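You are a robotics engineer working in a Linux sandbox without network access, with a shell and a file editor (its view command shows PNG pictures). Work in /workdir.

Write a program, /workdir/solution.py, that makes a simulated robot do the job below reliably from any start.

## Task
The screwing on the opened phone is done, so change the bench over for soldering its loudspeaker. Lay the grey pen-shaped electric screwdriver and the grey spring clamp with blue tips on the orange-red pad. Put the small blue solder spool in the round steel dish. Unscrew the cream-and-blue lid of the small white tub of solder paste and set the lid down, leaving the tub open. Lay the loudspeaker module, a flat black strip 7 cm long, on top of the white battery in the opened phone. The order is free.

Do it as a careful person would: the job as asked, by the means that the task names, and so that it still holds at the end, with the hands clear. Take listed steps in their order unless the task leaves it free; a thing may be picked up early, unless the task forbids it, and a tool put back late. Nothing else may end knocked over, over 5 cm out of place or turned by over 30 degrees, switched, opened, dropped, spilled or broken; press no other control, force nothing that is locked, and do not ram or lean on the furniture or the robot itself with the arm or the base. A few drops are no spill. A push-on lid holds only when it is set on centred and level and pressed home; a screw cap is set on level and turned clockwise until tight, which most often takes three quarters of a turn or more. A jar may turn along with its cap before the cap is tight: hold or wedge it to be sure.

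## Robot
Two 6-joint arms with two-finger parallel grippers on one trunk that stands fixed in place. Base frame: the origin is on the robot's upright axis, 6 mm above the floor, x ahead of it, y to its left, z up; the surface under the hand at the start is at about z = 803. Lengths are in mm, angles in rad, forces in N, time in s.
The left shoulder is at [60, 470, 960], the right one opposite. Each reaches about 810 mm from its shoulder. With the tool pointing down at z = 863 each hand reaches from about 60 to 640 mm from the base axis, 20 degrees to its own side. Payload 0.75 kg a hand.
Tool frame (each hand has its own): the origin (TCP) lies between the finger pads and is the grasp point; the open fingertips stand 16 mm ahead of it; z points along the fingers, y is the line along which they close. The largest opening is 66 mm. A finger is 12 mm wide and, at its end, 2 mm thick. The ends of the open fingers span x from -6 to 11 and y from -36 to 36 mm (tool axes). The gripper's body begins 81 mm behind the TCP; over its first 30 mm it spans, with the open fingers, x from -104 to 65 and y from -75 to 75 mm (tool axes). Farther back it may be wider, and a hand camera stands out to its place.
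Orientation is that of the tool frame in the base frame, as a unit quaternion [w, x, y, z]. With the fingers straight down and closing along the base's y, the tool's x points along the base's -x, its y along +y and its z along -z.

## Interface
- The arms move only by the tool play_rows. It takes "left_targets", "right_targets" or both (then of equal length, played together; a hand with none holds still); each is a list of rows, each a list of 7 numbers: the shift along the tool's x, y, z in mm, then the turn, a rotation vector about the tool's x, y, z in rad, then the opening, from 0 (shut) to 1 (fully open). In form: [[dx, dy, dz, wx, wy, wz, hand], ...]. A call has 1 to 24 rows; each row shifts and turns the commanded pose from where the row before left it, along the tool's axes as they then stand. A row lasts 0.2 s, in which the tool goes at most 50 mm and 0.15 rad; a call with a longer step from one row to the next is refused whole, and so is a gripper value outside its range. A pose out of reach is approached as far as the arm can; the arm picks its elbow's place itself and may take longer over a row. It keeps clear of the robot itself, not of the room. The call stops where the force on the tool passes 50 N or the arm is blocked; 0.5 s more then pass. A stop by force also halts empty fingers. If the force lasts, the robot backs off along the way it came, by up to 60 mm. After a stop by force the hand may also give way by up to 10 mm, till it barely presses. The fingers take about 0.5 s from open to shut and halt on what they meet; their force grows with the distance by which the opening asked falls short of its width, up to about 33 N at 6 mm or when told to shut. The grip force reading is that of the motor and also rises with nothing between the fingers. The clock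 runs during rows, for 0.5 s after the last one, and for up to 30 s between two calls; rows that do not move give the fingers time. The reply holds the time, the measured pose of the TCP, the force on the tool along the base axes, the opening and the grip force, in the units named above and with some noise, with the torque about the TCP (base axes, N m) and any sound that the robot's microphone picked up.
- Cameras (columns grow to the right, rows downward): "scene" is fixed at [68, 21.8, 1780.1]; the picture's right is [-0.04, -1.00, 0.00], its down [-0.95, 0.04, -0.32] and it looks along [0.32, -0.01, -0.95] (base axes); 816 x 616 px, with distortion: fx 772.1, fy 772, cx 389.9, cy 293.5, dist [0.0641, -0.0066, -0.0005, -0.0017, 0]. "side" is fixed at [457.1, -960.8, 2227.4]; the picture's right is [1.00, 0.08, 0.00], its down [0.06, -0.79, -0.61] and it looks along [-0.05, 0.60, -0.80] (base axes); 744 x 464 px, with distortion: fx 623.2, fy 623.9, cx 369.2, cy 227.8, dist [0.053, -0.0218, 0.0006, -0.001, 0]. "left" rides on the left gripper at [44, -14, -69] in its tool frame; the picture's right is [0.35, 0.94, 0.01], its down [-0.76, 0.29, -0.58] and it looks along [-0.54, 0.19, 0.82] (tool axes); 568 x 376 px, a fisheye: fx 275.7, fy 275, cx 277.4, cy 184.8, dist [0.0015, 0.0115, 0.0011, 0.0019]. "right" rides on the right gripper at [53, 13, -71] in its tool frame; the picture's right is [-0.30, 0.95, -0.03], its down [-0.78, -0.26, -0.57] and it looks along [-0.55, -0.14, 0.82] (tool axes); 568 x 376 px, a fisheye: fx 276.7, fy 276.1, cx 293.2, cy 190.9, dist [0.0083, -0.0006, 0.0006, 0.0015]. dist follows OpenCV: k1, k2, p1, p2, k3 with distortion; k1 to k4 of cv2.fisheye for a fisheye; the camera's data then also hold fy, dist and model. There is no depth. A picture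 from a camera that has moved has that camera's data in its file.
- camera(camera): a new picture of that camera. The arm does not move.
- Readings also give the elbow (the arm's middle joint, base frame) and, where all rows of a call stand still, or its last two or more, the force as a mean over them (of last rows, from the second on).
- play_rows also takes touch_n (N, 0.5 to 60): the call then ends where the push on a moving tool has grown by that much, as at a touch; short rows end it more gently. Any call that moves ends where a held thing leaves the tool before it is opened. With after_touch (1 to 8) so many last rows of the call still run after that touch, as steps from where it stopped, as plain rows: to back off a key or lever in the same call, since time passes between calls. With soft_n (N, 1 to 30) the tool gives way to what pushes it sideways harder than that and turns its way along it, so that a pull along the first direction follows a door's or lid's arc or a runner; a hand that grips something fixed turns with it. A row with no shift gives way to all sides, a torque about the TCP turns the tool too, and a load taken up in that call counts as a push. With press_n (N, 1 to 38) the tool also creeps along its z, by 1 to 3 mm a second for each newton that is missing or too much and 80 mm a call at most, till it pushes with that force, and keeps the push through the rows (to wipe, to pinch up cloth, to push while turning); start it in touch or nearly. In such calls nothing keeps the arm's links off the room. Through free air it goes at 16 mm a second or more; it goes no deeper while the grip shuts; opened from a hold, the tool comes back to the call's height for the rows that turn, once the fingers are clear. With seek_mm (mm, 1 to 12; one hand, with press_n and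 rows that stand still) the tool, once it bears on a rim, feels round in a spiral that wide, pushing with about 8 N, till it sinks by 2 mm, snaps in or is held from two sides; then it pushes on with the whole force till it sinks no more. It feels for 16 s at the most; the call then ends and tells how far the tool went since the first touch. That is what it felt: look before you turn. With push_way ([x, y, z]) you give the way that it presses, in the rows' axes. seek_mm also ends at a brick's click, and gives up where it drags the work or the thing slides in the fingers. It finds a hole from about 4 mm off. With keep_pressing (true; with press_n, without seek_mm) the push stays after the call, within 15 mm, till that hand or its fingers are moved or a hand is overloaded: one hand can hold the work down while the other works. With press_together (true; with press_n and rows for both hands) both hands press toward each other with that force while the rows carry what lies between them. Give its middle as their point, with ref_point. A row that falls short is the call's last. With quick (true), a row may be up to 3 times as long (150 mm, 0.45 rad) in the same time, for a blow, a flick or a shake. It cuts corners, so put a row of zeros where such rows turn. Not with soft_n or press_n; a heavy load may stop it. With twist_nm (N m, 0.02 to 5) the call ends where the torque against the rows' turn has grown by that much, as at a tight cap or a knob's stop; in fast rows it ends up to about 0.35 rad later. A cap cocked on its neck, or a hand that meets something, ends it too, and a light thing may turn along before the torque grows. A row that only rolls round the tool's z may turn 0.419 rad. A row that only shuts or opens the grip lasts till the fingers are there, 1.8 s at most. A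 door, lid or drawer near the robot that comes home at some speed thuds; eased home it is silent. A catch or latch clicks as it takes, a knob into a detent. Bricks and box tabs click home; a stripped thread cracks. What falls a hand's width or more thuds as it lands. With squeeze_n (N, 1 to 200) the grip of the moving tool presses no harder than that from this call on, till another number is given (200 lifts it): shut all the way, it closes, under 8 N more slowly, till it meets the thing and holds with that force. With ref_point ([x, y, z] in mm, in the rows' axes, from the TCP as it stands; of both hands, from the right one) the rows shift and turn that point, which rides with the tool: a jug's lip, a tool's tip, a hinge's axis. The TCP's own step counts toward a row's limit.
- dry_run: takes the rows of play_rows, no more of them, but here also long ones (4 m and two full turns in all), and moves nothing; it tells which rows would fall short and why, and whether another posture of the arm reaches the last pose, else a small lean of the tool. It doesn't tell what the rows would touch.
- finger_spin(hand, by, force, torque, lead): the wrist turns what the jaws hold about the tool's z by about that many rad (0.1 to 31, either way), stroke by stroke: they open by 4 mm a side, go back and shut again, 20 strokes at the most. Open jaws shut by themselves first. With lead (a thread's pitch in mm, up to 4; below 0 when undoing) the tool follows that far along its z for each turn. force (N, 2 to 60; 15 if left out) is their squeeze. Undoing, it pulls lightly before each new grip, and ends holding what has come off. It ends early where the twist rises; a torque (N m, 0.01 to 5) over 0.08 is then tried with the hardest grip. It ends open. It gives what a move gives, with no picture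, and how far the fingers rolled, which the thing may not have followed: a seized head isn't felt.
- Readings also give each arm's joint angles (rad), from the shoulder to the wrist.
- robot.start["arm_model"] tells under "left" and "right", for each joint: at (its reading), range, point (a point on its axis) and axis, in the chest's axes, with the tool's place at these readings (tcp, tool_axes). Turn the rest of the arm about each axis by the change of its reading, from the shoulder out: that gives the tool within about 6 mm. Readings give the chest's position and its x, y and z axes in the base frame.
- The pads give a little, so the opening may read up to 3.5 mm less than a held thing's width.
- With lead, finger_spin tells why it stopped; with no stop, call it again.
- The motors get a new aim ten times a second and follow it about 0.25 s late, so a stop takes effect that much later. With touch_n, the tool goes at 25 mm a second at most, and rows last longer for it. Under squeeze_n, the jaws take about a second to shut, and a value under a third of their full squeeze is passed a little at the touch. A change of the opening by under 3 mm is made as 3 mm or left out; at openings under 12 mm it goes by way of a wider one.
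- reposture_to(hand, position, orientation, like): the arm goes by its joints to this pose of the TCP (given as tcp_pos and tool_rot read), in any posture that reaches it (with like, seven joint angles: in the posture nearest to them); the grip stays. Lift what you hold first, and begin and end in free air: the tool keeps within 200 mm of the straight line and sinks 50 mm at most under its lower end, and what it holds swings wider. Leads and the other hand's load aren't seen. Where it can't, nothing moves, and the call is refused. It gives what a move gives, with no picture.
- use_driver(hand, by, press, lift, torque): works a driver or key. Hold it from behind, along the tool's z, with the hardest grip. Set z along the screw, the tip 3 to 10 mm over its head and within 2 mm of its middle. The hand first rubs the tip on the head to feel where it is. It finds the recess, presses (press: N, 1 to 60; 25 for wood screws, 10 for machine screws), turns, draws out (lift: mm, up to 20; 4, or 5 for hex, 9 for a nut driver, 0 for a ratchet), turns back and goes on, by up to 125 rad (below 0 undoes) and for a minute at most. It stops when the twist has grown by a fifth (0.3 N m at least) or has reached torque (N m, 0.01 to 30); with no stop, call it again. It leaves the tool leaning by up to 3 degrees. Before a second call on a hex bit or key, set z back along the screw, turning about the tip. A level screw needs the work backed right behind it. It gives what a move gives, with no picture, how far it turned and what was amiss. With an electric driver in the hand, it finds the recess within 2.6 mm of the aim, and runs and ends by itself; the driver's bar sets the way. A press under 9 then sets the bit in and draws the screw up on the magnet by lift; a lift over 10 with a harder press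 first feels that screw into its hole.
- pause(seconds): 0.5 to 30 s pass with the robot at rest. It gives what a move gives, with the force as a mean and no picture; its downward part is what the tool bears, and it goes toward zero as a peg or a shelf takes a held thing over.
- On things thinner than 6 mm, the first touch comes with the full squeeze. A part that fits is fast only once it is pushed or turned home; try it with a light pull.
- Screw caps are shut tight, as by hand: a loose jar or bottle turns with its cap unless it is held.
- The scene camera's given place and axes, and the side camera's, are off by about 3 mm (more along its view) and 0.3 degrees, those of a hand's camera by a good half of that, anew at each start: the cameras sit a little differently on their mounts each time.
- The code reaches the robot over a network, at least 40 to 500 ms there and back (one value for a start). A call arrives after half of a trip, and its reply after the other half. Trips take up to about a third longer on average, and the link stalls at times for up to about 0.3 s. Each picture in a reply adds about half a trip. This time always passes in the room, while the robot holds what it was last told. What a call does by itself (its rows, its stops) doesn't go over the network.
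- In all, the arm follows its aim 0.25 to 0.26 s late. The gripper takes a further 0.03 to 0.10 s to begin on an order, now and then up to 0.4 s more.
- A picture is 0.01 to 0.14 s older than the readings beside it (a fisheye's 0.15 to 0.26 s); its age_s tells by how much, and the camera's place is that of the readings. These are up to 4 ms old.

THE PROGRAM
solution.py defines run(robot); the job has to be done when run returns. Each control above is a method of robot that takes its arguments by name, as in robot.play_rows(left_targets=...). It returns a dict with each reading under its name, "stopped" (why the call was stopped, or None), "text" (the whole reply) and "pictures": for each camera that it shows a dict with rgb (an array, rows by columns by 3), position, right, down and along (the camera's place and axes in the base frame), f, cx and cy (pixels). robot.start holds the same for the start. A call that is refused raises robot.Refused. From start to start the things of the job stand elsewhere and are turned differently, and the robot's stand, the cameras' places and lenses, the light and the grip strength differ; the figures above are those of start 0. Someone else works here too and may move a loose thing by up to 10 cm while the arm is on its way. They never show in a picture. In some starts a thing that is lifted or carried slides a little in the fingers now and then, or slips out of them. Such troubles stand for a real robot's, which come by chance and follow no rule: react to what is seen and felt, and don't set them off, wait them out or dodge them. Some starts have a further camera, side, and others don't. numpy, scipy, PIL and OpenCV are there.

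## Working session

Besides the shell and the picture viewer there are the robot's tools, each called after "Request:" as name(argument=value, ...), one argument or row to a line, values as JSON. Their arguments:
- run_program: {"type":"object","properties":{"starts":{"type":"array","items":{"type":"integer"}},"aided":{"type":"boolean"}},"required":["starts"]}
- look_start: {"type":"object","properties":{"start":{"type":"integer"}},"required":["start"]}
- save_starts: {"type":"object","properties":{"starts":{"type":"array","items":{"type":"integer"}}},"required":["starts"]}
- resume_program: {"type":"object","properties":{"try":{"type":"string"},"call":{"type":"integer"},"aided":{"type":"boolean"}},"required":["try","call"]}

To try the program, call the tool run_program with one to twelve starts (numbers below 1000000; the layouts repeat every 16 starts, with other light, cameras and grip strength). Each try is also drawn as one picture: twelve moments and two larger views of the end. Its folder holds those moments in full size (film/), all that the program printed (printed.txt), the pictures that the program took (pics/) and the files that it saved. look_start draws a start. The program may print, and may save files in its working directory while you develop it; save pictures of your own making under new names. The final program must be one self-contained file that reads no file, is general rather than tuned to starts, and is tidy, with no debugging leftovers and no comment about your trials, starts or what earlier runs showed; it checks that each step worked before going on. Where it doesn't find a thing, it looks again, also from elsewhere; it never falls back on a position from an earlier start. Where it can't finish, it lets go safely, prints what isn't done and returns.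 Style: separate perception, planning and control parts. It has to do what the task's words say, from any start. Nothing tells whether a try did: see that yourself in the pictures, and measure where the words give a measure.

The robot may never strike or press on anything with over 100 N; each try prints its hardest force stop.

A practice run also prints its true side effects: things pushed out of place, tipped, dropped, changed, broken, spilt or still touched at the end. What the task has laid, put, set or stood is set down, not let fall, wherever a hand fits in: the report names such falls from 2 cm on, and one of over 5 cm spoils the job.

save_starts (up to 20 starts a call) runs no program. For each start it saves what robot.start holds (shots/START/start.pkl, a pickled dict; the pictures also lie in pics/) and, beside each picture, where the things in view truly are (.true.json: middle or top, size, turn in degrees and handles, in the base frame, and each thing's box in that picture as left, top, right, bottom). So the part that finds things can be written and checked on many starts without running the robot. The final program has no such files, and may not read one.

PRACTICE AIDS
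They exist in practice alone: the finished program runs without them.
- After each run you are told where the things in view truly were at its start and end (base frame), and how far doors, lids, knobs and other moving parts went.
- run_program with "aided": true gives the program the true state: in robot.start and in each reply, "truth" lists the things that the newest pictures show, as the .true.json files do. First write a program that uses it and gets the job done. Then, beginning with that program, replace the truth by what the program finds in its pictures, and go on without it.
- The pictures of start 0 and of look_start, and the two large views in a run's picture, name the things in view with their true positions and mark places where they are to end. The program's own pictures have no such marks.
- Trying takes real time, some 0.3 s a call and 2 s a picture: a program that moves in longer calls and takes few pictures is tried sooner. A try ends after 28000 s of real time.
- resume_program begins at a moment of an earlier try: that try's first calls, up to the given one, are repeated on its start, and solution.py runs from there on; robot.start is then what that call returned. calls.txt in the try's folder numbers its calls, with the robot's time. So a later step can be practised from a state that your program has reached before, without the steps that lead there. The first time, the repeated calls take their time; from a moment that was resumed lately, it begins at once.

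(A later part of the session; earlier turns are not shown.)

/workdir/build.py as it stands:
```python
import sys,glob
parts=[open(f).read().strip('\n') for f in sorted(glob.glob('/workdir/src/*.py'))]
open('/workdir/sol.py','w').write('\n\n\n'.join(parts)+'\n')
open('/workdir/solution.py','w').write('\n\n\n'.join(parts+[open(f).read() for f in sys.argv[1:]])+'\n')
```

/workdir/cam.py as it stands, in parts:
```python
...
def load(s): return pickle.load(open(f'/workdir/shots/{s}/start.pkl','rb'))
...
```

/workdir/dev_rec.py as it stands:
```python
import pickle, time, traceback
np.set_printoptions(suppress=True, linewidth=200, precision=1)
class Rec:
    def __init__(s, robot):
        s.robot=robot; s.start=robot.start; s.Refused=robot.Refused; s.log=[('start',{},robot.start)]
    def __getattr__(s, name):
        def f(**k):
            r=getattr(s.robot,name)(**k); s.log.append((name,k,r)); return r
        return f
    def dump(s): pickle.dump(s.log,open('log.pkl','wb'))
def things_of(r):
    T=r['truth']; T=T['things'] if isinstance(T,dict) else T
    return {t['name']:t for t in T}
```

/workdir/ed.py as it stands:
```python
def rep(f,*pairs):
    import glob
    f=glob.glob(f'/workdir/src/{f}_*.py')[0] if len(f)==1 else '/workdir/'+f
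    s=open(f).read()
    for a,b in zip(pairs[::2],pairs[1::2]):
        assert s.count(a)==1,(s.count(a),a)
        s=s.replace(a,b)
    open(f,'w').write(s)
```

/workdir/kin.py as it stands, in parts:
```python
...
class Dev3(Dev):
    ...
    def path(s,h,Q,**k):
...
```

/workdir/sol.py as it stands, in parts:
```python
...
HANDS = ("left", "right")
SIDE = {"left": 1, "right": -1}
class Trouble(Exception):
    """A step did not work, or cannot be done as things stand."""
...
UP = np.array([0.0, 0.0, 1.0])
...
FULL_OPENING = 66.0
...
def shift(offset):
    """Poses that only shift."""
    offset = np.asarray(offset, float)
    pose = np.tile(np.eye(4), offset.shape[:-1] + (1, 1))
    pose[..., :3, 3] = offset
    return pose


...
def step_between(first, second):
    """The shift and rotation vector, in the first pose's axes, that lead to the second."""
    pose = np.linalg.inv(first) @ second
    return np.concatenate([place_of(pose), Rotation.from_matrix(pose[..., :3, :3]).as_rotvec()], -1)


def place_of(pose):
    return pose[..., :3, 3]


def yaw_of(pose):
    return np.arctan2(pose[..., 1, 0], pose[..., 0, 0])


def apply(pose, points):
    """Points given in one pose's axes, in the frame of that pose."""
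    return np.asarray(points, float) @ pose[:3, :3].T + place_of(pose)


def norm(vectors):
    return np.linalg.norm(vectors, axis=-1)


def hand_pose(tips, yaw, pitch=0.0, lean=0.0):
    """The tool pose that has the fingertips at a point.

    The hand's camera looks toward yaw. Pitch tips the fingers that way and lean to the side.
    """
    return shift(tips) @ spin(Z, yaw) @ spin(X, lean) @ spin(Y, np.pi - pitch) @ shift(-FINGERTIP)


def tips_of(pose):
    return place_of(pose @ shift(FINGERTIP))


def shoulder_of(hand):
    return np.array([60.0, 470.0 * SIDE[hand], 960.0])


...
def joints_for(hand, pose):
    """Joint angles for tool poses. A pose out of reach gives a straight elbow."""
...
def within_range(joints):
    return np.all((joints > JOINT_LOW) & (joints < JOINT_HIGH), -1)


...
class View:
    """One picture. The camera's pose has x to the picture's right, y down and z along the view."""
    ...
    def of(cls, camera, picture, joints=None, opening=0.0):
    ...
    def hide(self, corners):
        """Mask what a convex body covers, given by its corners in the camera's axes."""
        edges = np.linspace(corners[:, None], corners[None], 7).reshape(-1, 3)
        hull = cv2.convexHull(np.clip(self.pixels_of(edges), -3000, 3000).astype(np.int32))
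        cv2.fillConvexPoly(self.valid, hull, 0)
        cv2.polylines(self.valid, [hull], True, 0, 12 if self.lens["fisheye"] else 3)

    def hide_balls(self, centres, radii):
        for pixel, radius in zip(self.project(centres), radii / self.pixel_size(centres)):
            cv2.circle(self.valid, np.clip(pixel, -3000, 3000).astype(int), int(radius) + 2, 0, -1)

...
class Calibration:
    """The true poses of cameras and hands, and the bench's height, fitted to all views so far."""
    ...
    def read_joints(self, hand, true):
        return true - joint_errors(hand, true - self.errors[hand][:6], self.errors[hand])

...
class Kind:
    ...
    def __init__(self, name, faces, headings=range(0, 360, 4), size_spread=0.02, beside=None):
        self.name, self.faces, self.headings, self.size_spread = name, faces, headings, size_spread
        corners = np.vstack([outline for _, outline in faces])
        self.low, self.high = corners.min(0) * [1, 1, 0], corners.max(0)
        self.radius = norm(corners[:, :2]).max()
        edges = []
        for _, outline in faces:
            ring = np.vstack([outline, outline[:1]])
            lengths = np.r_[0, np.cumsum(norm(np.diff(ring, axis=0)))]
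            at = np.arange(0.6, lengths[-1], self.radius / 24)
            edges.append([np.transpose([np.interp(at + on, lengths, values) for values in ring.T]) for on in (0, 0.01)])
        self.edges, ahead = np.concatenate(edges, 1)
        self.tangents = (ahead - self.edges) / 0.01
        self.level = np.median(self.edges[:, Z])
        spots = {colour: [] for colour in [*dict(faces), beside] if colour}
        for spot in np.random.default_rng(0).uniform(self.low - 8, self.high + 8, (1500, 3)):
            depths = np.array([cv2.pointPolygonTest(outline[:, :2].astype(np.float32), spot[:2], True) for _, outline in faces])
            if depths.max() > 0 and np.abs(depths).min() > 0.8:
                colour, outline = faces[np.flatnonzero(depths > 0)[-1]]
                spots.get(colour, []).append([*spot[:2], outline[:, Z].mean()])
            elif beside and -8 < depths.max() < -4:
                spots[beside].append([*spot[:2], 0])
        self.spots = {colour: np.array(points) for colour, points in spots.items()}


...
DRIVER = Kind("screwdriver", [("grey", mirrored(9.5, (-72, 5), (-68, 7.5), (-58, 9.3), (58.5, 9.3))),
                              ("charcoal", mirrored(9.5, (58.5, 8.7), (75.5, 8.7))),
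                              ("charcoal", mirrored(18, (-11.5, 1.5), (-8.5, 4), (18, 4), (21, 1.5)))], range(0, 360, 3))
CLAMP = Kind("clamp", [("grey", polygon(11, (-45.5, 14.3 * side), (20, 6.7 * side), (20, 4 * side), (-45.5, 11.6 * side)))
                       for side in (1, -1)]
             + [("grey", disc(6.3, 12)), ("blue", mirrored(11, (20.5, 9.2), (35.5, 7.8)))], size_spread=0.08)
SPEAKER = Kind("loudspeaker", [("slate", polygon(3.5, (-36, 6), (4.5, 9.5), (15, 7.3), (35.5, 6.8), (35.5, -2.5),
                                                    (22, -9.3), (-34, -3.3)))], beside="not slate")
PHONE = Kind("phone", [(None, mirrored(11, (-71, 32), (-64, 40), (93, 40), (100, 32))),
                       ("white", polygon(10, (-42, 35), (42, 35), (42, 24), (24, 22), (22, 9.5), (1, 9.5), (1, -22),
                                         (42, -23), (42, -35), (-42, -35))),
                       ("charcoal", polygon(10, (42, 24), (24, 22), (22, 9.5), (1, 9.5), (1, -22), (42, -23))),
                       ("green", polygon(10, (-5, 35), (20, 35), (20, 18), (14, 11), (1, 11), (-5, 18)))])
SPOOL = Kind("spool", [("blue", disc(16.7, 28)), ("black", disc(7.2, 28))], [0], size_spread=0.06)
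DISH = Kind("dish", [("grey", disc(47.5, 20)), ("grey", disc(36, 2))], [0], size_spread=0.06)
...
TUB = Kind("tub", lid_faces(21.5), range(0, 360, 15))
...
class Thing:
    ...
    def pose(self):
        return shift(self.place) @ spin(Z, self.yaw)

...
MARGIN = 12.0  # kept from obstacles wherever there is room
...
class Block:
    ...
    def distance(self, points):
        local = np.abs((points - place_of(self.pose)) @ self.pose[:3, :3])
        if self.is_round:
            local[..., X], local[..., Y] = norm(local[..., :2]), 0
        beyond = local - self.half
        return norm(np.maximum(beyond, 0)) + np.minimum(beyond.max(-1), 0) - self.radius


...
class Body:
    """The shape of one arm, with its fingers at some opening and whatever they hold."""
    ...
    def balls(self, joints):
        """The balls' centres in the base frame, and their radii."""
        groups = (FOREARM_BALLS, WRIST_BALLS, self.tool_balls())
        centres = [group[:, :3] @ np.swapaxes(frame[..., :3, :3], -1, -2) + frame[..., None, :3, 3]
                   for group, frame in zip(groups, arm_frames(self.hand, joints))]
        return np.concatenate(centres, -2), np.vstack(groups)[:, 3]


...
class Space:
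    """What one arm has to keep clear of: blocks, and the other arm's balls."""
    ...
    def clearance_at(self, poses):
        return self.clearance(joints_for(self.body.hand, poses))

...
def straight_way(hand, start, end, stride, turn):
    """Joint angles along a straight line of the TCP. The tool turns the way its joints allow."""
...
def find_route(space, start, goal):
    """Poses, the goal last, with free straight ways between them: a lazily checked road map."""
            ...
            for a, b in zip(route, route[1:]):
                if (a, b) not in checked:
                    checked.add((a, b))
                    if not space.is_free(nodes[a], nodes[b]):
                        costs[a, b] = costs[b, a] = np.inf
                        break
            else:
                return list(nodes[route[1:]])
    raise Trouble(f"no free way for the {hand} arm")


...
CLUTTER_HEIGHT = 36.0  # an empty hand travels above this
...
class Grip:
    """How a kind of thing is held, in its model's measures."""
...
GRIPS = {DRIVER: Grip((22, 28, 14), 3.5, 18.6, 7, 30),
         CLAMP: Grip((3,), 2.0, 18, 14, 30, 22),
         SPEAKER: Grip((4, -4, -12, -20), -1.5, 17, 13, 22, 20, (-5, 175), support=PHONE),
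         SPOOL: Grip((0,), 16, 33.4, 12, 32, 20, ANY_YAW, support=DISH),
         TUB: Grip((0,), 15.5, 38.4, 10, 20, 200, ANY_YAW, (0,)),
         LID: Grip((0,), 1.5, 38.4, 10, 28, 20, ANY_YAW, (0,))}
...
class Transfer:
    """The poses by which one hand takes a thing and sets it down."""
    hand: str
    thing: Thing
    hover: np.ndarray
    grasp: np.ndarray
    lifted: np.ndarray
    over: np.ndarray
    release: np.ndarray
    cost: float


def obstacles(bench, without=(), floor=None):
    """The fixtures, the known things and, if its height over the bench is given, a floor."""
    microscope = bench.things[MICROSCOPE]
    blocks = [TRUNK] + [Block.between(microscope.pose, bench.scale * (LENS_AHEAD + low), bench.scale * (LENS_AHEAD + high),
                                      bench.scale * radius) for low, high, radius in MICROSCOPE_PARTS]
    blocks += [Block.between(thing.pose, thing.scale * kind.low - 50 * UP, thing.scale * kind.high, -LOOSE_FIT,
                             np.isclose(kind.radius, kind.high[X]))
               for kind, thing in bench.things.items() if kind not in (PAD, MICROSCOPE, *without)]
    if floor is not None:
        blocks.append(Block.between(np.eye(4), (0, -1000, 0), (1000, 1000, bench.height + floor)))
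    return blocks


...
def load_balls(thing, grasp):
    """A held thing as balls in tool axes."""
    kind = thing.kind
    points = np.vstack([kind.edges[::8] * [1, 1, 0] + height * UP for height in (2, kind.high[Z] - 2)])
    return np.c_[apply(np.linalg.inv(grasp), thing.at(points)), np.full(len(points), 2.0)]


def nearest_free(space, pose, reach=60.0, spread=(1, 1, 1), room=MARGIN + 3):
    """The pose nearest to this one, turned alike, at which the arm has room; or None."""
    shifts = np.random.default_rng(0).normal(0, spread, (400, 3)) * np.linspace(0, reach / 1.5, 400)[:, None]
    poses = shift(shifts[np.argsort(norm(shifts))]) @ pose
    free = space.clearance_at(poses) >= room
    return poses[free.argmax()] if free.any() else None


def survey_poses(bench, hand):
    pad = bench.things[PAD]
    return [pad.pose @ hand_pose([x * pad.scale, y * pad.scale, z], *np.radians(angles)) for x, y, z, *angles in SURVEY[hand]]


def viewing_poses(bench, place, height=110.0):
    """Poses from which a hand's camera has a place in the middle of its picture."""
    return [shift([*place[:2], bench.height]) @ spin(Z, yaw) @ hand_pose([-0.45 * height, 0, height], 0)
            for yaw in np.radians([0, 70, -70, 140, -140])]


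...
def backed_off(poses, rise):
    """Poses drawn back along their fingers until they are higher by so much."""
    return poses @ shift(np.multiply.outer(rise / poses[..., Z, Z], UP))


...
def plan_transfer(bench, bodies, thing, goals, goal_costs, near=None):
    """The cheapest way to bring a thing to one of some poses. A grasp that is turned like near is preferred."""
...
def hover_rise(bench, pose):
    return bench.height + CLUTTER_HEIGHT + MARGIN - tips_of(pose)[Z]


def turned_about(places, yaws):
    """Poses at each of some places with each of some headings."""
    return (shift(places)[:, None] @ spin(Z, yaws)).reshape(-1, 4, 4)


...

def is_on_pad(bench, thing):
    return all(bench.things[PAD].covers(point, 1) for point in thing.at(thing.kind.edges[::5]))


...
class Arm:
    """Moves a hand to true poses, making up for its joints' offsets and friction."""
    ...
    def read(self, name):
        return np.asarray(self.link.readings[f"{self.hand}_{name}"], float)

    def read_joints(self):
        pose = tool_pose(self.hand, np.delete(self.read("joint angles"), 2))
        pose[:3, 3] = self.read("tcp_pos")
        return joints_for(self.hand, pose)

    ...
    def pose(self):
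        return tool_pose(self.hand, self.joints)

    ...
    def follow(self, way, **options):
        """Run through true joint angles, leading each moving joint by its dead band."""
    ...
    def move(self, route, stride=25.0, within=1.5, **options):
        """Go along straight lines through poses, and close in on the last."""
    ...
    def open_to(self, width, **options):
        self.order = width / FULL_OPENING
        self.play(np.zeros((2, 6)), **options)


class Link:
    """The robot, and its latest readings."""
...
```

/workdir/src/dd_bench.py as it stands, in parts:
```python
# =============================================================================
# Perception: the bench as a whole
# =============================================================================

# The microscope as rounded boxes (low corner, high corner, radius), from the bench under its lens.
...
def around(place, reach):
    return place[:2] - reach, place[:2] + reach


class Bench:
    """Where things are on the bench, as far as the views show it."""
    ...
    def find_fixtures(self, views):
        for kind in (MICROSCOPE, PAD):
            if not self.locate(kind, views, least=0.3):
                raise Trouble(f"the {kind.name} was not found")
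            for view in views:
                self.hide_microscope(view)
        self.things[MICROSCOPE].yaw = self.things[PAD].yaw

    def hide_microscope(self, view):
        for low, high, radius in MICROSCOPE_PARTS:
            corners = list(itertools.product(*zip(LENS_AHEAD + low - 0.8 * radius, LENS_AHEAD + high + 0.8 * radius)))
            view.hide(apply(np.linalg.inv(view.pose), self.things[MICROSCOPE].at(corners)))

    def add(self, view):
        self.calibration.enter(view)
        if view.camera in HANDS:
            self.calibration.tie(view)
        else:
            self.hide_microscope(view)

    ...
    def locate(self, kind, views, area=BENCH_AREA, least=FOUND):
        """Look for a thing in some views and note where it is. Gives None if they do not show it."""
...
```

```bash
cd /workdir && export OMP_NUM_THREADS=1 OPENBLAS_NUM_THREADS=1 && cat > /tmp/e2.py <<'EOF'
import sys; sys.path.insert(0,'/workdir')
from ed import rep
rep('f','SPEAKER: Grip((4, -4, -12, -20), -1.5, 17, 13, 22, 20, (-5, 175), support=PHONE),',
 'SPEAKER: Grip((0, -8, 8, -16, 16, -22, -27), -1.5, 17, 13, 18, 20, (-3, 177), range(-24, 25, 4), PHONE),')
EOF
python3 /tmp/e2.py && python3 build.py && time python3 t17.py | sed 's/spo.*tub//' ; cat t11.py | head -30; cat cam.py; python3 - <<'EOF'
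import pickle
L=pickle.load(open('/workdir/runs/006_start1/log.pkl','rb'))
for n,k,r in L[1:2]+L[5:8]:
    print(n,list(r.keys()));print(r['text'])
EOF
```

```text
1:  l c18 x-0 p0 y-5 g20| lou l c44 x-0 p-8 y173 g4|
3:  l c16 x-0 p0 y-90 g23| lou l c58 x-8 p-8 y175 g4|
2:  l c16 x-0 p0 y-91 g27| lou r c68 x-26 p-4 y179 g4|
4:  l c7 x0 p0 y-52 g21| lou r c44 x-0 p-8 y170 g4|
5:  l c6 x-0 p0 y-41 g20| lou l c60 x-8 p-8 y-179 g4|
8:  l c10 x0 p0 y-37 g24| lou l c46 x-0 p-4 y176 g4|
7:  l c15 x0 p0 y-87 g21| [no hand has room to move the loudspeaker]
9:  l c23 x0 p0 y-20 g18| lou l c75 x-20 p-4 y-177 g4|
10:  l c37 x0 p0 y-89 g17| lou l c46 x-0 p-4 y178 g4|
14:  l c27 x0 p0 y-28 g22| lou l c47 x-0 p-8 y173 g4|
15:  l c27 x0 p0 y31 g17| lou l c43 x-0 p-8 y179 g4|
12:  l c8 x-0 p0 y-48 g19| lou r c61 x-16 p-8 y171 g4|
from sol import *
import pickle,cam,sys,time
np.set_printoptions(suppress=True,linewidth=200,precision=1)
import sol
def views(s,run='005'):
    L=pickle.load(open(f'runs/{run}_start{s}/log.pkl','rb'));out=[]
    for n,k,r in L:
        if 'left_tcp_pos' in r: last=r
        for c,p in r['pictures'].items():
            if c in HANDS:
                T=tool_pose(c,np.delete(last[c+'_joint angles'],2));T[:3,3]=last[c+'_tcp_pos']
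                out.append(View.of(c,p,joints_for(c,T),last[c+'_gripper_width']))
            else: out.append(View.of(c,p))
    return out
def calib(s,verbose=False):
    V=views(s);z=cam.bench(s)[0][2];C=Calibration(z+8)
    C.add([v for v in V if v.camera=='scene'][1])
    for v in V:
        if v.camera in HANDS:
            t=time.time();C.add(v)
            if verbose: print(v.camera[0],[len(r) for (a,b),r in C.matches.items() if a is v],round(C.height-z,1),C.errors[v.camera][:10]*1000,round(time.time()-t,1))
    return C,z
if __name__=='__main__':
  for s in map(int,sys.argv[1:]):
    C,z=calib(s,len(sys.argv)==2);pickle.dump(C,open(f'v/cal{s}.pkl','wb'))
    print(s,'dz',round(C.height-z,1),C.agreeing.astype(int),'own rms',np.sqrt(np.mean([C.errors[v]**2 for v in C.views[1:]],0))*[1,1,1,1e3,1e3,1e3],'scene',C.errors['scene']*[1,1,1,1e3,1e3,1e3])
import numpy as np, cv2, pickle, json
class Cam:
    def __init__(s,p):
        s.rgb=p.get('rgb'); s.pos=np.array(p['position'],float)
        R=np.array([p['right'],p['down'],p['along']],float)
        u,_,vt=np.linalg.svd(R); s.R=u@vt
        s.fx=p['f'];s.fy=p.get('fy',p['f']);s.cx=p['cx'];s.cy=p['cy'];s.d=np.array(p.get('dist',[0]*5),float);s.fish=p.get('model')=='fisheye'
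    def project(s,P):
        Q=(np.asarray(P,float)-s.pos)@s.R.T
        x,y,z=Q[...,0],Q[...,1],Q[...,2]
        d=s.d
        if s.fish:
            r=np.hypot(x,y)+1e-9; t=np.arctan2(r,z); t2=t*t
            k=t*(1+t2*(d[0]+t2*(d[1]+t2*(d[2]+t2*d[3]))))/r
            a,b=x*k,y*k
        else:
            x=x/z;y=y/z;r2=x*x+y*y;k=1+r2*(d[0]+r2*(d[1]+r2*d[4]))
            a=x*k+2*d[2]*x*y+d[3]*(r2+2*x*x); b=y*k+d[2]*(r2+2*y*y)+2*d[3]*x*y
        return np.stack([s.fx*a+s.cx,s.fy*b+s.cy],-1)
    def ortho(s,z,x0,x1,y0,y1,res=1.0):
        xs=np.arange(x1,x0,-res);ys=np.arange(y1,y0,-res)
        X,Y=np.meshgrid(xs,ys,indexing='ij')
        uv=s.project(np.stack([X,Y,np.full_like(X,z,dtype=float)],-1)).astype(np.float32)
        return cv2.remap(s.rgb,uv[...,0],uv[...,1],cv2.INTER_CUBIC)
def load(s): return pickle.load(open(f'/workdir/shots/{s}/start.pkl','rb'))
def truth(s):
    T={}
    import glob
    for k in [s]+[j for j in range(s%16,200,16) if j!=s]:
      for f in glob.glob(f'/workdir/shots/{k}/pics/*.true.json'):
        for t in json.load(open(f))['things']: T.setdefault(t['name'],t)
    return T
def save(n,im): cv2.imwrite('/workdir/v/'+n,im[...,::-1] if im.ndim==3 else im)
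def grid(ims,n):
    ims=list(ims)
    while len(ims)%n: ims.append(np.zeros_like(ims[0]))
    return np.vstack([np.hstack(ims[i:i+n]) for i in range(0,len(ims),n)])
def bench(s):
    T=truth(s)
    sc=(T['red test probe']['centre'][2]-T['solder paste tub']['foot_top_z'][0])/224.
    a=np.array(T['heat pad']['centre'][:2]);b=np.array(T['red test probe']['centre'][:2])
    yaw=np.radians(T['heat pad']['yaw']+90)
    R=np.array([[np.cos(yaw),-np.sin(yaw),0],[np.sin(yaw),np.cos(yaw),0],[0,0,1]])
    return np.array([a[0],a[1],T['solder paste tub']['foot_top_z'][0]]),R,sc
from scipy.spatial.transform import Rotation as Rot
def q2R(q): return Rot.from_quat([q[1],q[2],q[3],q[0]]).as_matrix()
play_rows ['stopped', 'text', 't', 'left_tcp_pos', 'left_tool_rot', 'left_force', 'left_torque', 'left_gripper_width', 'left_grip_force', 'left_joint angles', 'left_elbow', 'right_tcp_pos', 'right_tool_rot', 'right_force', 'right_torque', 'right_gripper_width', 'right_grip_force', 'right_joint angles', 'right_elbow', "left joints allow a turn about the tool's z of", 'chest position', 'chest axes', 'truth', 'pictures']
t: 2.2
left_tcp_pos: [302.3, 478.1, 1026.3]
left_tool_rot: [0.004, 0.002, 1.0, -0.004]
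left_force: [13.1, -0.6, 3.1]
left_torque: [0.09, -0.47, 0.05]
left_gripper_width: 66.0
left_grip_force: 0.1
left_joint angles: [-0.042, -0.384, 0.0, 2.07, 0.009, 1.449, -0.045]
left_elbow: [3.1, 467.9, 1260.0]
right_tcp_pos: [350.0, -53.1, 984.4]
right_tool_rot: [-0.003, 0.0, 1.0, -0.005]
right_force: [-1.5, -1.2, -0.9]
right_torque: [-0.02, -0.11, -0.01]
right_gripper_width: 66.0
right_grip_force: 0.1
right_joint angles: [0.963, 0.564, 0.0, 1.0, 0.0, 1.592, 0.962]
right_elbow: [180.0, -297.0, 1181.9]
left joints allow a turn about the tool's z of: [2.967, -2.967]
chest position: [-0.1, 0.1, 960.1]
chest axes: [[1.0, 0.0, 0.0], [0.0, 1.0, 0.0], [0.0, 0.0, 1.0]]
pause ['stopped', 'text', 't', 'left_tcp_pos', 'left_tool_rot', 'left_force', 'left_mean force', 'left_torque', 'left_gripper_width', 'left_grip_force', 'left_joint angles', 'left_elbow', 'right_tcp_pos', 'right_tool_rot', 'right_force', 'right_mean force', 'right_torque', 'right_gripper_width', 'right_grip_force', 'right_joint angles', 'right_elbow', 'chest position', 'chest axes', 'truth', 'pictures']
t: 9.4
left_tcp_pos: [257.8, 244.8, 934.8]
left_tool_rot: [-0.001, 0.24, 0.971, 0.009]
left_force: [-7.3, 10.6, -0.5]
left_mean force: [-7.25, 10.15, -0.72]
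left_torque: [0.33, 0.32, 0.05]
left_gripper_width: 66.0
left_grip_force: 0.1
left_joint angles: [0.859, -0.093, 0.0, 2.11, -0.012, 1.138, 0.377]
left_elbow: [81.2, 445.8, 1264.1]
right_tcp_pos: [300.6, -479.4, 1022.8]
right_tool_rot: [-0.001, 0.0, 1.0, 0.01]
right_force: [12.6, 0.2, 2.5]
right_mean force: [12.77, 0.76, 2.66]
right_torque: [-0.13, -0.36, -0.03]
right_gripper_width: 66.0
right_grip_force: 0.1
right_joint angles: [-0.056, -0.382, 0.0, 2.079, 0.019, 1.447, -0.058]
right_elbow: [4.1, -467.1, 1261.1]
chest position: [-0.1, 0.1, 960.1]
chest axes: [[1.0, 0.0, 0.0], [0.0, 1.0, 0.0], [0.0, 0.0, 1.0]]
camera ['stopped', 'text', 'taken', 'truth', 'pictures']
taken
play_rows ['stopped', 'text', 't', 'left_tcp_pos', 'left_tool_rot', 'left_force', 'left_torque', 'left_gripper_width', 'left_grip_force', 'left_joint angles', 'left_elbow', 'right_tcp_pos', 'right_tool_rot', 'right_force', 'right_torque', 'right_gripper_width', 'right_grip_force', 'right_joint angles', 'right_elbow', "left joints allow a turn about the tool's z of", 'chest position', 'chest axes', 'truth', 'pictures']
t: 12.7
left_tcp_pos: [292.0, 283.1, 890.6]
left_tool_rot: [0.002, 0.694, 0.72, -0.001]
left_force: [-0.5, -1.3, 6.0]
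left_torque: [0.08, 0.18, 0.06]
left_gripper_width: 66.0
left_grip_force: 0.0
left_joint angles: [0.677, -0.028, 0.0, 2.206, 0.002, 0.962, -0.86]
left_elbow: [99.9, 438.0, 1262.0]
right_tcp_pos: [300.6, -479.4, 1022.8]
right_tool_rot: [-0.001, 0.0, 1.0, 0.01]
right_force: [12.7, 0.0, 2.3]
right_torque: [-0.11, -0.36, -0.05]
right_gripper_width: 66.0
right_grip_force: 0.0
right_joint angles: [-0.056, -0.382, 0.0, 2.079, 0.019, 1.447, -0.058]
right_elbow: [4.1, -467.1, 1261.1]
left joints allow a turn about the tool's z of: [2.094, -3.84]
chest position: [-0.1, 0.1, 960.1]
chest axes: [[1.0, 0.0, 0.0], [0.0, 1.0, 0.0], [0.0, 0.0, 1.0]]
real	0m32.380s
user	1m2.466s
sys	0m0.367s
```

```bash
cd /workdir && export OMP_NUM_THREADS=1 OPENBLAS_NUM_THREADS=1 && cat > t18.py <<'EOF'
from t16 import *
names=['trunk','body','lens','needle','handle','holder','head','tubes','eye','boom']
for s in (2,7,9,14,15):
    B=load(s);t=B.things[SPEAKER]
    bl=obstacles(B,[SPEAKER])[:10];print(s)
    for h in HANDS:
        body=Body(h,apply(B.calibration.mounts[h],[0,0,-9]),30)
        O=np.array(list(itertools.product((16,8,0,-8,-16,-22,-27),(-15,-3,9,165,177,189),range(-24,42,4),(0,4,-4))))
        P=np.array([t.pose@hand_pose([x*t.scale,0,0],*np.radians([y,p,l])) for x,y,p,l in O])
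        def G(P):
            J=joints_for(h,P);c,r=body.balls(J);g=np.array([(b.distance(c)-r).min(-1) for b in bl]);return np.where(within_range(J),g.min(0),-99)
        g0=G(P);L=backed_off(P,18*t.scale);g1=G(L);g2=np.max([G(shift(d)@L) for d in ([0,0,0],[0,14,0],[0,-14,0],[-10,10,0],[10,10,0],[-10,0,0],[10,0,0])],0)
        dy=abs((O[:,1]+3+90)%180-90);R=[]
        for nm,sel in (('plain',(dy==0)&(O[:,3]==0)),('lean',dy==0),('yaw',O[:,3]==0),('both',dy<21)):
            for g in (g1,g2):
                m=np.where(sel,np.minimum(g0,g),-99);i=m.argmax();R.append(f'{nm}{O[i]} {m[i]:.0f}')
        print('  ',h,body.camera,' | '.join(R).replace('  ',' '))
EOF
python3 t18.py
```

```text
2
   left [ 53.2 -10.4 -79.8] plain[ 0 -3 40 0] 10 | plain[-8 -3 40 0] 15 | lean[-27 177  0  4] 11 | lean[-8 -3 40 -4] 15 | yaw[-27 189 -4  0] 11 | yaw[ -8 -15 40  0] 15 | both[-27 189  0  4] 14 | both[-16 189 -4  4] 16
   right [ 49.9   9.3 -79.5] plain[ 0 -3 40 0] 10 | plain[-8 -3 40 0] 17 | lean[ 0 -3 40 0] 10 | lean[-8 -3 40 0] 17 | yaw[ -8 -15 40  0] 13 | yaw[-8 -3 40 0] 17 | both[-27 165  0 -4] 15 | both[-8 -3 40 0] 17
7
   left [ 56.4 -14.8 -84.5] plain[-16 -3 36  0] 9 | plain[-27 -3 32  0] 12 | lean[-16 -3 36  4] 10 | lean[-16 -3 36  4] 12 | yaw[-16  9 36  0] 10 | yaw[-8 9 40 0] 12 | both[-22  9 36  4] 12 | both[-22  9 36  4] 15
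   right [ 53.9  16.4 -83.9] plain[ 16 -15 -24  0] -99 | plain[ 16 -15 -24  0] -99 | lean[ 16 -15 -24  0] -99 | lean[ 16 -15 -24  0] -99 | yaw[-16  9 36  0] 10 | yaw[-22  9 36  0] 15 | both[-16  9 36  4] 12 | both[-22  9 36  4] 17
9
   left [ 48.8 -14.2 -76.4] plain[-22 -3 40  0] 30 | plain[-27 -3 40  0] 32 | lean[-22 -3 40  0] 30 | lean[-27 -3 40  4] 33 | yaw[-27  9 40  0] 33 | yaw[-27  9 40  0] 33 | both[-27  9 40  4] 33 | both[-27  9 40  4] 33
   right [ 53.3  17.2 -82.5] plain[-22 -3 40  0] 27 | plain[-22 -3 40  0] 27 | lean[-22 -3 40  4] 27 | lean[-22 -3 40  4] 27 | yaw[-27  9 40  0] 29 | yaw[-27  9 40  0] 29 | both[-27  9 40  4] 30 | both[-27  9 40  4] 30
14
   left [ 49.1 -16.7 -79.3] plain[-8 -3 40 0] 14 | plain[-22 -3 36  0] 18 | lean[-22 177 -4  4] 15 | lean[-22 -3 36  0] 18 | yaw[-22 189 -4  0] 15 | yaw[-22 -3 36  0] 18 | both[-8 9 40 4] 16 | both[ 8 165 -16  4] 19
   right [ 56.7  17.7 -79.3] plain[ 16 -15 -24  0] -99 | plain[ 16 -15 -24  0] -99 | lean[ 16 -15 -24  0] -99 | lean[ 16 -15 -24  0] -99 | yaw[ 16 -15 -24  0] -99 | yaw[ 16 -15 -24  0] -99 | both[ 16 -15 -24  0] -99 | both[ 16 -15 -24  0] -99
15
   left [ 59.1 -15.7 -81.1] plain[-27 177  0  0] 10 | plain[-27 177 -4  0] 18 | lean[-16 177 -4  4] 14 | lean[-22 177 -4  4] 20 | yaw[-27 189 -4  0] 16 | yaw[-27 189 -4  0] 21 | both[-22 189 -4  4] 20 | both[-27 189 -4  0] 21
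   right [ 61.9  11.8 -83.4] plain[ 8 177 -8  0] 5 | plain[-27 177  0  0] 8 | lean[-22 177  0 -4] 9 | lean[-16 177 -4 -4] 16 | yaw[-27 165  0  0] 8 | yaw[-27 165 -4  0] 17 | both[-27 165  0 -4] 16 | both[-27 165 -4 -4] 20
```

```bash
cd /workdir && export OMP_NUM_THREADS=1 OPENBLAS_NUM_THREADS=1 && cat > /tmp/e2.py <<'EOF'
import sys; sys.path.insert(0,'/workdir')
from ed import rep
rep('f','range(-24, 25, 4), PHONE),','range(-24, 41, 4),\n                       PHONE, (0, 12, -12)),',
'''    support: Kind = None  # on which it is set down
''','''    support: Kind = None  # on which it is set down
    skews: tuple = (0,)  # by which the closing fingers may turn it
''',
'''    for spot, yaw, pitch in itertools.product(grip.spots, np.radians(grip.yaws), np.radians(grip.pitches)):
''','''    for spot, yaw, skew, pitch in itertools.product(grip.spots, *map(np.radians, (grip.yaws, grip.skews, grip.pitches))):
''','height], yaw, pitch))','height], yaw + skew, pitch))','70 * pitch**2)','70 * pitch**2 + 40 * abs(skew))',
'''def rest_pose(hand, height):
    return hand_pose([300, 470 * SIDE[hand], height], 0)
''','''def rest_pose(hand):
    return hand_pose([300, 480 * SIDE[hand], 1000], 0)
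''')
rep('g','''        self.load = None

''','''        self.load = None  # what it holds, as balls
        lens = link.readings["pictures"][hand]["position"]
        self.camera = apply(np.linalg.inv(self.pose), lens) - 9 * UP

''','''    def play(self, steps, **options):
''','''    @property
    def body(self):
        return Body(self.hand, self.camera, self.width, self.load)

    @property
    def balls(self):
        return self.body.balls(self.joints)

    def view_of(self, picture):
        return View.of(self.hand, picture, self.read_joints(), self.width)

    def play(self, steps, **options):
''','''    def move(self, route, stride=25.0, within=1.5, **options):
        """Go along straight lines through poses, and close in on the last."""
        poses = [self.pose, *route]
        self.follow(np.vstack([straight_way(self.hand, a, b, stride, 0.085)[1:]
                               for a, b in zip(poses, poses[1:])]), **options)
        for _ in range(4):
''','''    def move(self, route, stride=25.0, within=1.5, corrections=4):
        """Go along straight lines through poses, and close in on the last."""
        poses = [self.pose, *route]
        self.follow(np.vstack([straight_way(self.hand, a, b, stride, 0.085)[1:] for a, b in zip(poses, poses[1:])]))
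        for _ in range(corrections):
''','''                break
            self.follow(straight''','''                break
            if norm(miss[:3]) > within + 10:
                raise Trouble(f"something holds the {self.hand} hand back")
            self.follow(straight''',
'''        self.play(np.zeros((2, 6)), **options)
''','''        self.play(np.zeros((2, 6)), **options)

    def holds(self, width):
        """Whether the fingers are shut on something about so wide."""
        return self.order == 0 and 0.35 * width < self.width < width + 7

    def grip(self, width, force, name):
        self.open_to(0, squeeze_n=force)
        if not self.holds(width):
            raise Trouble(f"the {self.hand} hand missed the {name}")

    def let_go(self, spare):
        self.load = None
        self.open_to(self.width + PAD_GIVE + spare)
''','''ROWS_PER_CALL = 24
''','''ROWS_PER_CALL = 24
PAD_GIVE = 2.0  # by so much a held thing reads narrower than it is
''','''    def picture(self, camera):
''','''    def pause(self, seconds):
        self.readings = self.robot.pause(seconds=seconds)

    def picture(self, camera):
''')
EOF
python3 /tmp/e2.py
cat > src/h_station.py <<'EOF'
# =============================================================================
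# Control: both arms at the bench, looking, taking and setting down
# =============================================================================

OTHER = {"left": "right", "right": "left"}
LOOSE_THINGS = (PHONE, DISH, SPOOL, TUB, DRIVER, CLAMP, SPEAKER)


class Station:
    """The two arms and what they know of the bench."""

    def __init__(self, robot):
        self.link, calibration = Link(robot), Calibration()
        self.arms = {hand: Arm(self.link, hand, calibration) for hand in HANDS}
        first_views = [arm.view_of(robot.start["pictures"][hand]) for hand, arm in self.arms.items()]
        for hand, arm in self.arms.items():
            arm.move([rest_pose(hand)], 35, corrections=0)
        self.bench = Bench(calibration, self.scene_view(), first_views)

    # Getting about

    def space(self, hand, floor=CLUTTER_HEIGHT, without=()):
        return Space(self.arms[hand].body, obstacles(self.bench, without, floor), self.arms[OTHER[hand]].balls)

    def travel(self, hand, goal, floor=CLUTTER_HEIGHT, without=(), within=8.0):
        arm = self.arms[hand]
        arm.move(find_route(self.space(hand, floor, without), arm.pose, goal), 25 if arm.load is None else 14, within)

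    def withdraw(self, hand):
        """Draw an empty hand up from among the things, and open it wide."""
        arm = self.arms[hand]
        rise = hover_rise(self.bench, arm.pose)
        if rise > MARGIN:
            arm.move(way_out(self.space(hand, None, self.bench.things), arm.pose, rise), 10, 5)
        if arm.width < FULL_OPENING - 1:
            arm.open_to(FULL_OPENING)

    def rest(self, hand):
        if norm(place_of(self.arms[hand].pose) - place_of(rest_pose(hand))) > 40:
            self.withdraw(hand)
            self.travel(hand, rest_pose(hand), within=30)

    # Looking

    def scene_view(self):
        view = View.of("scene", self.link.picture("scene"))
        for arm in self.arms.values():
            view.hide_balls(*arm.balls)
        return view

    def look_from_above(self):
        for hand in HANDS:
            if self.arms[hand].load is None:
                self.rest(hand)
        return self.bench.add(self.scene_view())

    def look(self, hand):
        arm = self.arms[hand]
        self.link.pause(0.6)
        view = arm.view_of(self.link.picture(hand))
        if arm.load is not None:
            view.hide(apply(np.linalg.inv(self.bench.calibration.mounts[hand]), arm.load[:, :3]))
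        return self.bench.add(view)

    def views_from(self, hand, poses):
        """Views from near each of those poses that the hand can get to."""
        self.withdraw(hand)
        for pose in poses:
            pose = nearest_free(self.space(hand), pose, room=2 * MARGIN)
            if pose is not None:
                try:
                    self.travel(hand, pose, within=10)
                except NoWay:
                    continue
                yield self.look(hand)

    def survey(self):
        """Look at the bench from all sides, which also calibrates the arms, and note where things are."""
        for hand in HANDS:
            self.rest(OTHER[hand])
            if len(list(self.views_from(hand, survey_poses(self.bench, hand)))) < 2:
                raise Trouble(f"the {hand} hand has no room to look at the bench")
        self.look_from_above()
        for kind in LOOSE_THINGS:
            self.bench.locate(kind, self.bench.views, least=0.4)

    def search(self, kind):
        """Look for a thing that is not where it was expected: from above, then with each free hand."""
        last = self.bench.things.pop(kind, None)
        views = [self.look_from_above()]
        if self.bench.locate(kind, views, least=0.4):
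            return self.bench.things[kind]
        for hand in sorted(HANDS, key=lambda each: norm(shoulder_of(each) - last.place) if last else 0):
            if self.arms[hand].load is None:
                poses = (viewing_poses(self.bench, last.place) if last else []) + survey_poses(self.bench, hand)
                for view in self.views_from(hand, poses):
                    if self.bench.locate(kind, [view]):
                        return self.bench.things[kind]
                self.rest(hand)
        raise Trouble(f"the {kind.name} was not found")

    def recognise(self, kind, view):
        """A thing as a new view shows it, where it was or within reach of there; or None."""
        place = self.bench.things[kind].place
        return (self.bench.locate(kind, [view], around(place, 14), 0.4)
                or self.bench.locate(kind, [view], around(place, 120)))

    # Taking and setting down

    def approach(self, kind, goals_for, hands=HANDS):
        """Bring a hand over a thing, and plan its transfer by what the hand sees from there."""
        bench = self.bench
        for _ in range(4):
            thing = bench.things.get(kind) or self.search(kind)
            plan = plan_transfer(bench, [self.arms[hand].body for hand in hands], thing, *goals_for(bench, thing))
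            self.rest(OTHER[plan.hand])
            self.withdraw(plan.hand)
            self.travel(plan.hand, plan.hover)
            seen = self.recognise(kind, self.look(plan.hand))
            if not seen:
                self.search(kind)
            elif is_unmoved(thing, seen):
                return plan_transfer(bench, [self.arms[plan.hand].body], seen, *goals_for(bench, seen), plan.grasp)
        raise Trouble(f"the {kind.name} is not where it seemed to be")

    def take(self, plan):
        """Grip a thing and lift it. Gives the plan as it fits the grip that was got."""
        arm, thing, grip = self.arms[plan.hand], plan.thing, GRIPS[plan.thing.kind]
        width = thing.scale * grip.width
        arm.open_to(width + grip.spare)
        self.travel(plan.hand, plan.lifted, None, [thing.kind], 1.2)
        arm.move([plan.grasp], 6, 1.2, 2)
        arm.grip(width, grip.force, thing.kind.name)
        plan = plan.as_gripped(arm.pose)
        arm.load = load_balls(thing, plan.grasp)
        arm.move([plan.lifted], 6, 3)
        self.check_hold(plan)
        return plan

    def check_hold(self, plan):
        if not self.arms[plan.hand].holds(plan.thing.scale * GRIPS[plan.thing.kind].width):
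            raise Trouble(f"the {plan.thing.kind.name} slipped out of the fingers")

    def carry(self, plan, goal):
        """Bring what a hand holds to a pose, no higher than is needed."""
        floor = plan.thing.scale * GRIPS[plan.thing.kind].lift - MARGIN - 3
        self.travel(plan.hand, goal, floor, [plan.thing.kind], 2)
        self.check_hold(plan)

    def set_down(self, plan):
        """Lower a thing from over its goal, let go and draw back."""
        arm = self.arms[plan.hand]
        arm.move([shift(-UP) @ plan.release], 5, 1.5, 1)
        self.bench.things[plan.thing.kind] = plan.thing_at(arm.pose)
        arm.let_go(GRIPS[plan.thing.kind].spare)
        self.withdraw(plan.hand)

    def put_back(self, plan):
        self.carry(plan, plan.lifted)
        self.set_down(replace(plan, release=plan.grasp))

    def transfer(self, kind, goals_for):
        """Bring a thing to one of its goals, and see where it has come to lie."""
        support = GRIPS[kind].support
        if support and support not in self.bench.things:
            self.search(support)
        plan = self.take(self.approach(kind, goals_for))
        self.carry(plan, plan.over)
        if support:
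            expected = self.bench.things[support]
            seen = self.recognise(support, self.look(plan.hand))
            if not seen or not is_unmoved(expected, seen):
                self.put_back(plan)
                self.search(support)
                raise Trouble(f"the {support.name} is not where it was")
        self.set_down(plan)
        if not self.recognise(kind, self.look(plan.hand)):
            self.search(kind)

    def free_hands(self):
        """After a step has failed: set down what a hand still holds, and draw both hands up."""
        for hand, arm in self.arms.items():
            if arm.order == 0:
                arm.let_go(8)
            self.withdraw(hand)
EOF
cat > src/i_job.py <<'EOF'
# =============================================================================
# The job
# =============================================================================

EOF
cat > /tmp/e3.py <<'EOF'
import sys; sys.path.insert(0,'/workdir')
from ed import rep
rep('a','''

# =============================================================================
# Geometry''','''

class NoWay(Trouble):
    """An arm has no free way to a pose."""


# =============================================================================
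# Geometry''')
rep('e','raise Trouble(f"no free way','raise NoWay(f"no free way')
rep('src/dd_bench.py','''        else:
            self.hide_microscope(view)
''','''        else:
            self.find_fixtures([view])
        return view
''')
rep('f','''    cost: float

''','''    cost: float

    def as_gripped(self, pose):
        """The same transfer for a hand that has shut at a slightly different pose."""
        error = np.linalg.inv(self.grasp) @ pose
        return replace(self, grasp=pose, lifted=self.lifted @ error, over=self.over @ error, release=self.release @ error)

    def thing_at(self, pose):
        """The held thing when the hand is at a pose."""
        held = pose @ np.linalg.inv(self.grasp) @ self.thing.pose
        return replace(self.thing, place=place_of(held), yaw=yaw_of(held))

''','''def turned_about(''','''def way_out(space, pose, rise):
    """Poses that raise a hand by so much: back along its fingers while there is room, then aside."""
    steps = backed_off(pose, np.linspace(0, rise, 13))
    gaps = space.clearance_at(steps)
    tight = np.flatnonzero(gaps < min(gaps[0] - 1, MARGIN))
    if not len(tight):
        return [steps[-1]]
    corner, clear = steps[max(tight[0] - 1, 3)], nearest_free(space, steps[-1], 90, (1, 1, 0))
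    if clear is None:
        raise NoWay(f"no room to raise the {space.body.hand} hand")
    return [corner, *find_route(space, corner, clear)]


def turned_about(''','''def is_on_pad(''','''def is_unmoved(before, now):
    turn = 0 if now.kind.is_round else now.kind.radius * np.sin((now.yaw - before.yaw) / 2)
    return max(norm((now.place - before.place)[:2]), abs(turn)) < 7


def is_on_pad(''','''                             np.isclose(kind.radius, kind.high[X]))''','''                             kind.is_round)''')
rep('d','''        edges = []
''','''        self.is_round = np.isclose(self.radius, self.high[X])
        edges = []
''')
EOF
python3 /tmp/e3.py
cat > dev_a.py <<'EOF'
def traced(cls,*names):
    for n in names:
        def wrap(f,n=n):
            def g(self,*a,**k):
                t=time.process_time();r=f(self,*a,**k);TRACE(self,n,a,k,r,time.process_time()-t);return r
            return g
        setattr(cls,n,wrap(getattr(cls,n)))
OUT=open('trace.txt','w')
def P(*a): print(len(REC.log)-1,*a,file=OUT,flush=True)
def TRACE(self,n,a,k,r,t):
    if n=='move': m=step_between(a[0][-1],self.pose);P(' move',self.hand[0],len(a[0]),tips_of(self.pose),'miss',tips_of(self.pose)-tips_of(a[0][-1]),round(np.degrees(norm(m[3:])),1),'F',self.read('force'),'w',self.width)
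    elif n=='grip': P(' grip',a,self.width,self.read('grip_force'),tips_of(self.pose))
    elif n=='locate': P(' locate',a[0].name,[v.camera[0] for v in a[1]][:3],r and (r.place,round(np.degrees(r.yaw)),round(float(r.scale),3),round(float(r.score),2)),f'{t:.1f}s')
    elif n=='add': P(' add',r.camera,self.calibration.agreeing[-1:],'h',round(self.height,1),self.calibration.errors[r]*[1,1,1,1e3,1e3,1e3],f'{t:.1f}s')
    elif n=='approach': L=np.linalg.inv(r.thing.pose)@r.grasp;P('approach',a[0].name,r.hand,'cost',round(r.cost),tips_of(L),'yaw',round(np.degrees(yaw_of(L))),'pitch',round(np.degrees(np.arccos(-L[2,2]))),'goal',r.thing_at(r.release).place)
    else: P(n,*(getattr(x,'name','') for x in a))
traced(Arm,'move','grip');traced(Bench,'locate','add');traced(Station,'approach','take','set_down','transfer','search','survey')
def run(robot):
    global REC
    REC=robot=Rec(robot)
    try:
        S=Station(robot);S.survey()
        for k,g,ok in ((SPOOL,dish_goals,is_in_dish),(DRIVER,pad_goals,is_on_pad),(CLAMP,pad_goals,is_on_pad),(SPEAKER,battery_goals,is_on_battery)):
            for _ in range(2):
                try:
                    S.transfer(k,g);print(k.name,ok(S.bench,S.bench.things[k]));break
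                except Trouble as e:
                    print(k.name,e);P('TROUBLE',e);S.free_hands()
    finally: robot.dump()
EOF
python3 build.py dev_rec.py dev_a.py
```

```text
(no output)
```

Request:
run_program(
  starts=[0],
  aided=true,
)

```text
start 0: the program ran to its end; ended at 322 s after 138 calls; force stops 0; side effects: none; picture: runs/007_start0/film.png
truly, at the start (base frame, mm): electric screwdriver middle [413.0, -95.0, 812.0], turned -80.0 degrees; heat pad middle [545.0, -15.0, 819.0], turned -87.0 degrees; solder spool middle [339.0, 233.0, 816.0], turned -147.0 degrees; parts dish top [338.0, 329.0, 805.0], turned -74.0 degrees; solder paste tub middle [358.0, 116.0, 812.0], turned -82.0 degrees; loudspeaker module middle [373.0, 86.0, 805.0], turned 2.0 degrees; phone battery middle [349.0, -10.0, 810.0], turned -84.0 degrees; spring clamp middle [348.0, -240.0, 810.0], turned -2.0 degrees; red test probe middle [402.0, 81.0, 1027.0], turned 107.0 degrees; flat screwdriver middle [455.0, 326.0, 829.0], turned -84.0 degrees; hex bolt middle [404.0, 212.0, 809.0], turned -78.0 degrees; microscope head middle [446.0, 92.0, 1156.0], slid to -0.0 (shut -21.0, open 21.0); phone screw middle [326.0, -103.0, 811.0], turned -84.0 degrees; phone screw middle [322.0, -63.0, 811.0], turned -84.0 degrees; tighten button middle [414.0, -92.0, 822.0], slid to -0.0 (shut 0.0, open 1.0); wire offcut middle [388.0, 242.0, 804.0], turned -103.0 degrees
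truly, at the end (base frame, mm): electric screwdriver middle [539.0, -11.0, 829.0], turned -130.0 degrees; heat pad middle [545.0, -15.0, 819.0], turned -87.0 degrees; parts dish top [341.0, 326.0, 805.0], turned -75.0 degrees; solder paste tub middle [358.0, 137.0, 812.0], turned -64.0 degrees; loudspeaker module middle [344.0, 78.0, 805.0], turned 17.0 degrees; phone battery middle [350.0, -8.0, 810.0], turned -84.0 degrees; spring clamp middle [549.0, -64.0, 827.0], turned 29.0 degrees; tub lid middle [358.0, 137.0, 823.0], turned -64.0 degrees; phone screw middle [373.0, 58.0, 811.0], turned -84.0 degrees; phone screw middle [310.0, 51.0, 811.0], turned -84.0 degrees; sim tray middle [435.0, 55.0, 813.0], turned 21.0 degrees; shield can middle [467.0, 40.0, 821.0], turned -56.0 degrees; sim tray middle [501.0, 114.0, 820.0], turned 114.0 degrees; flex connector middle [489.0, 39.0, 820.0], turned -24.0 degrees; opened phone middle [350.0, -23.0, 810.0], turned -84.0 degrees; steel ring middle [495.0, 172.0, 814.0], turned -74.0 degrees
truly, parts that move: microscope head slides from -21 (shut) to 21 (open) mm: -0 at the start, -0 to -0 on the way, -0 at the end; tighten button slides from 0 (shut) to 1 (open) mm: -0 at the start, -0 to -0 on the way, -0 at the end; loosen button slides from 0 (shut) to 1 (open) mm: -0 at the start, -0 to -0 on the way, -0 at the end; screwdriver bit turns from 0 (shut) to 360 (open) degrees: -0 at the start, -0 to -0 on the way, -0 at the end; spray trigger turns from 0 (shut) to 22 (open) degrees: -0 at the start, -0 to -0 on the way, -0 at the end; pliers arm turns from 0 (shut) to 28 (open) degrees: -0 at the start, -0 to -0 on the way, -0 at the end; sprung jaw slides from 0 (shut) to 15 (open) mm: -0 at the start, -0 to -0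 on the way, -0 at the end; clamp arm turns from 0 (shut) to 26 (open) degrees: -0 at the start, -0 to -0 on the way, -0 at the end
spool True
screwdriver True
clamp True
loudspeaker no free way for the left arm
loudspeaker the left arm stopped: stopped in row 19 (left hand): the held thing left the tool; the commanded pose is now the measured one
```

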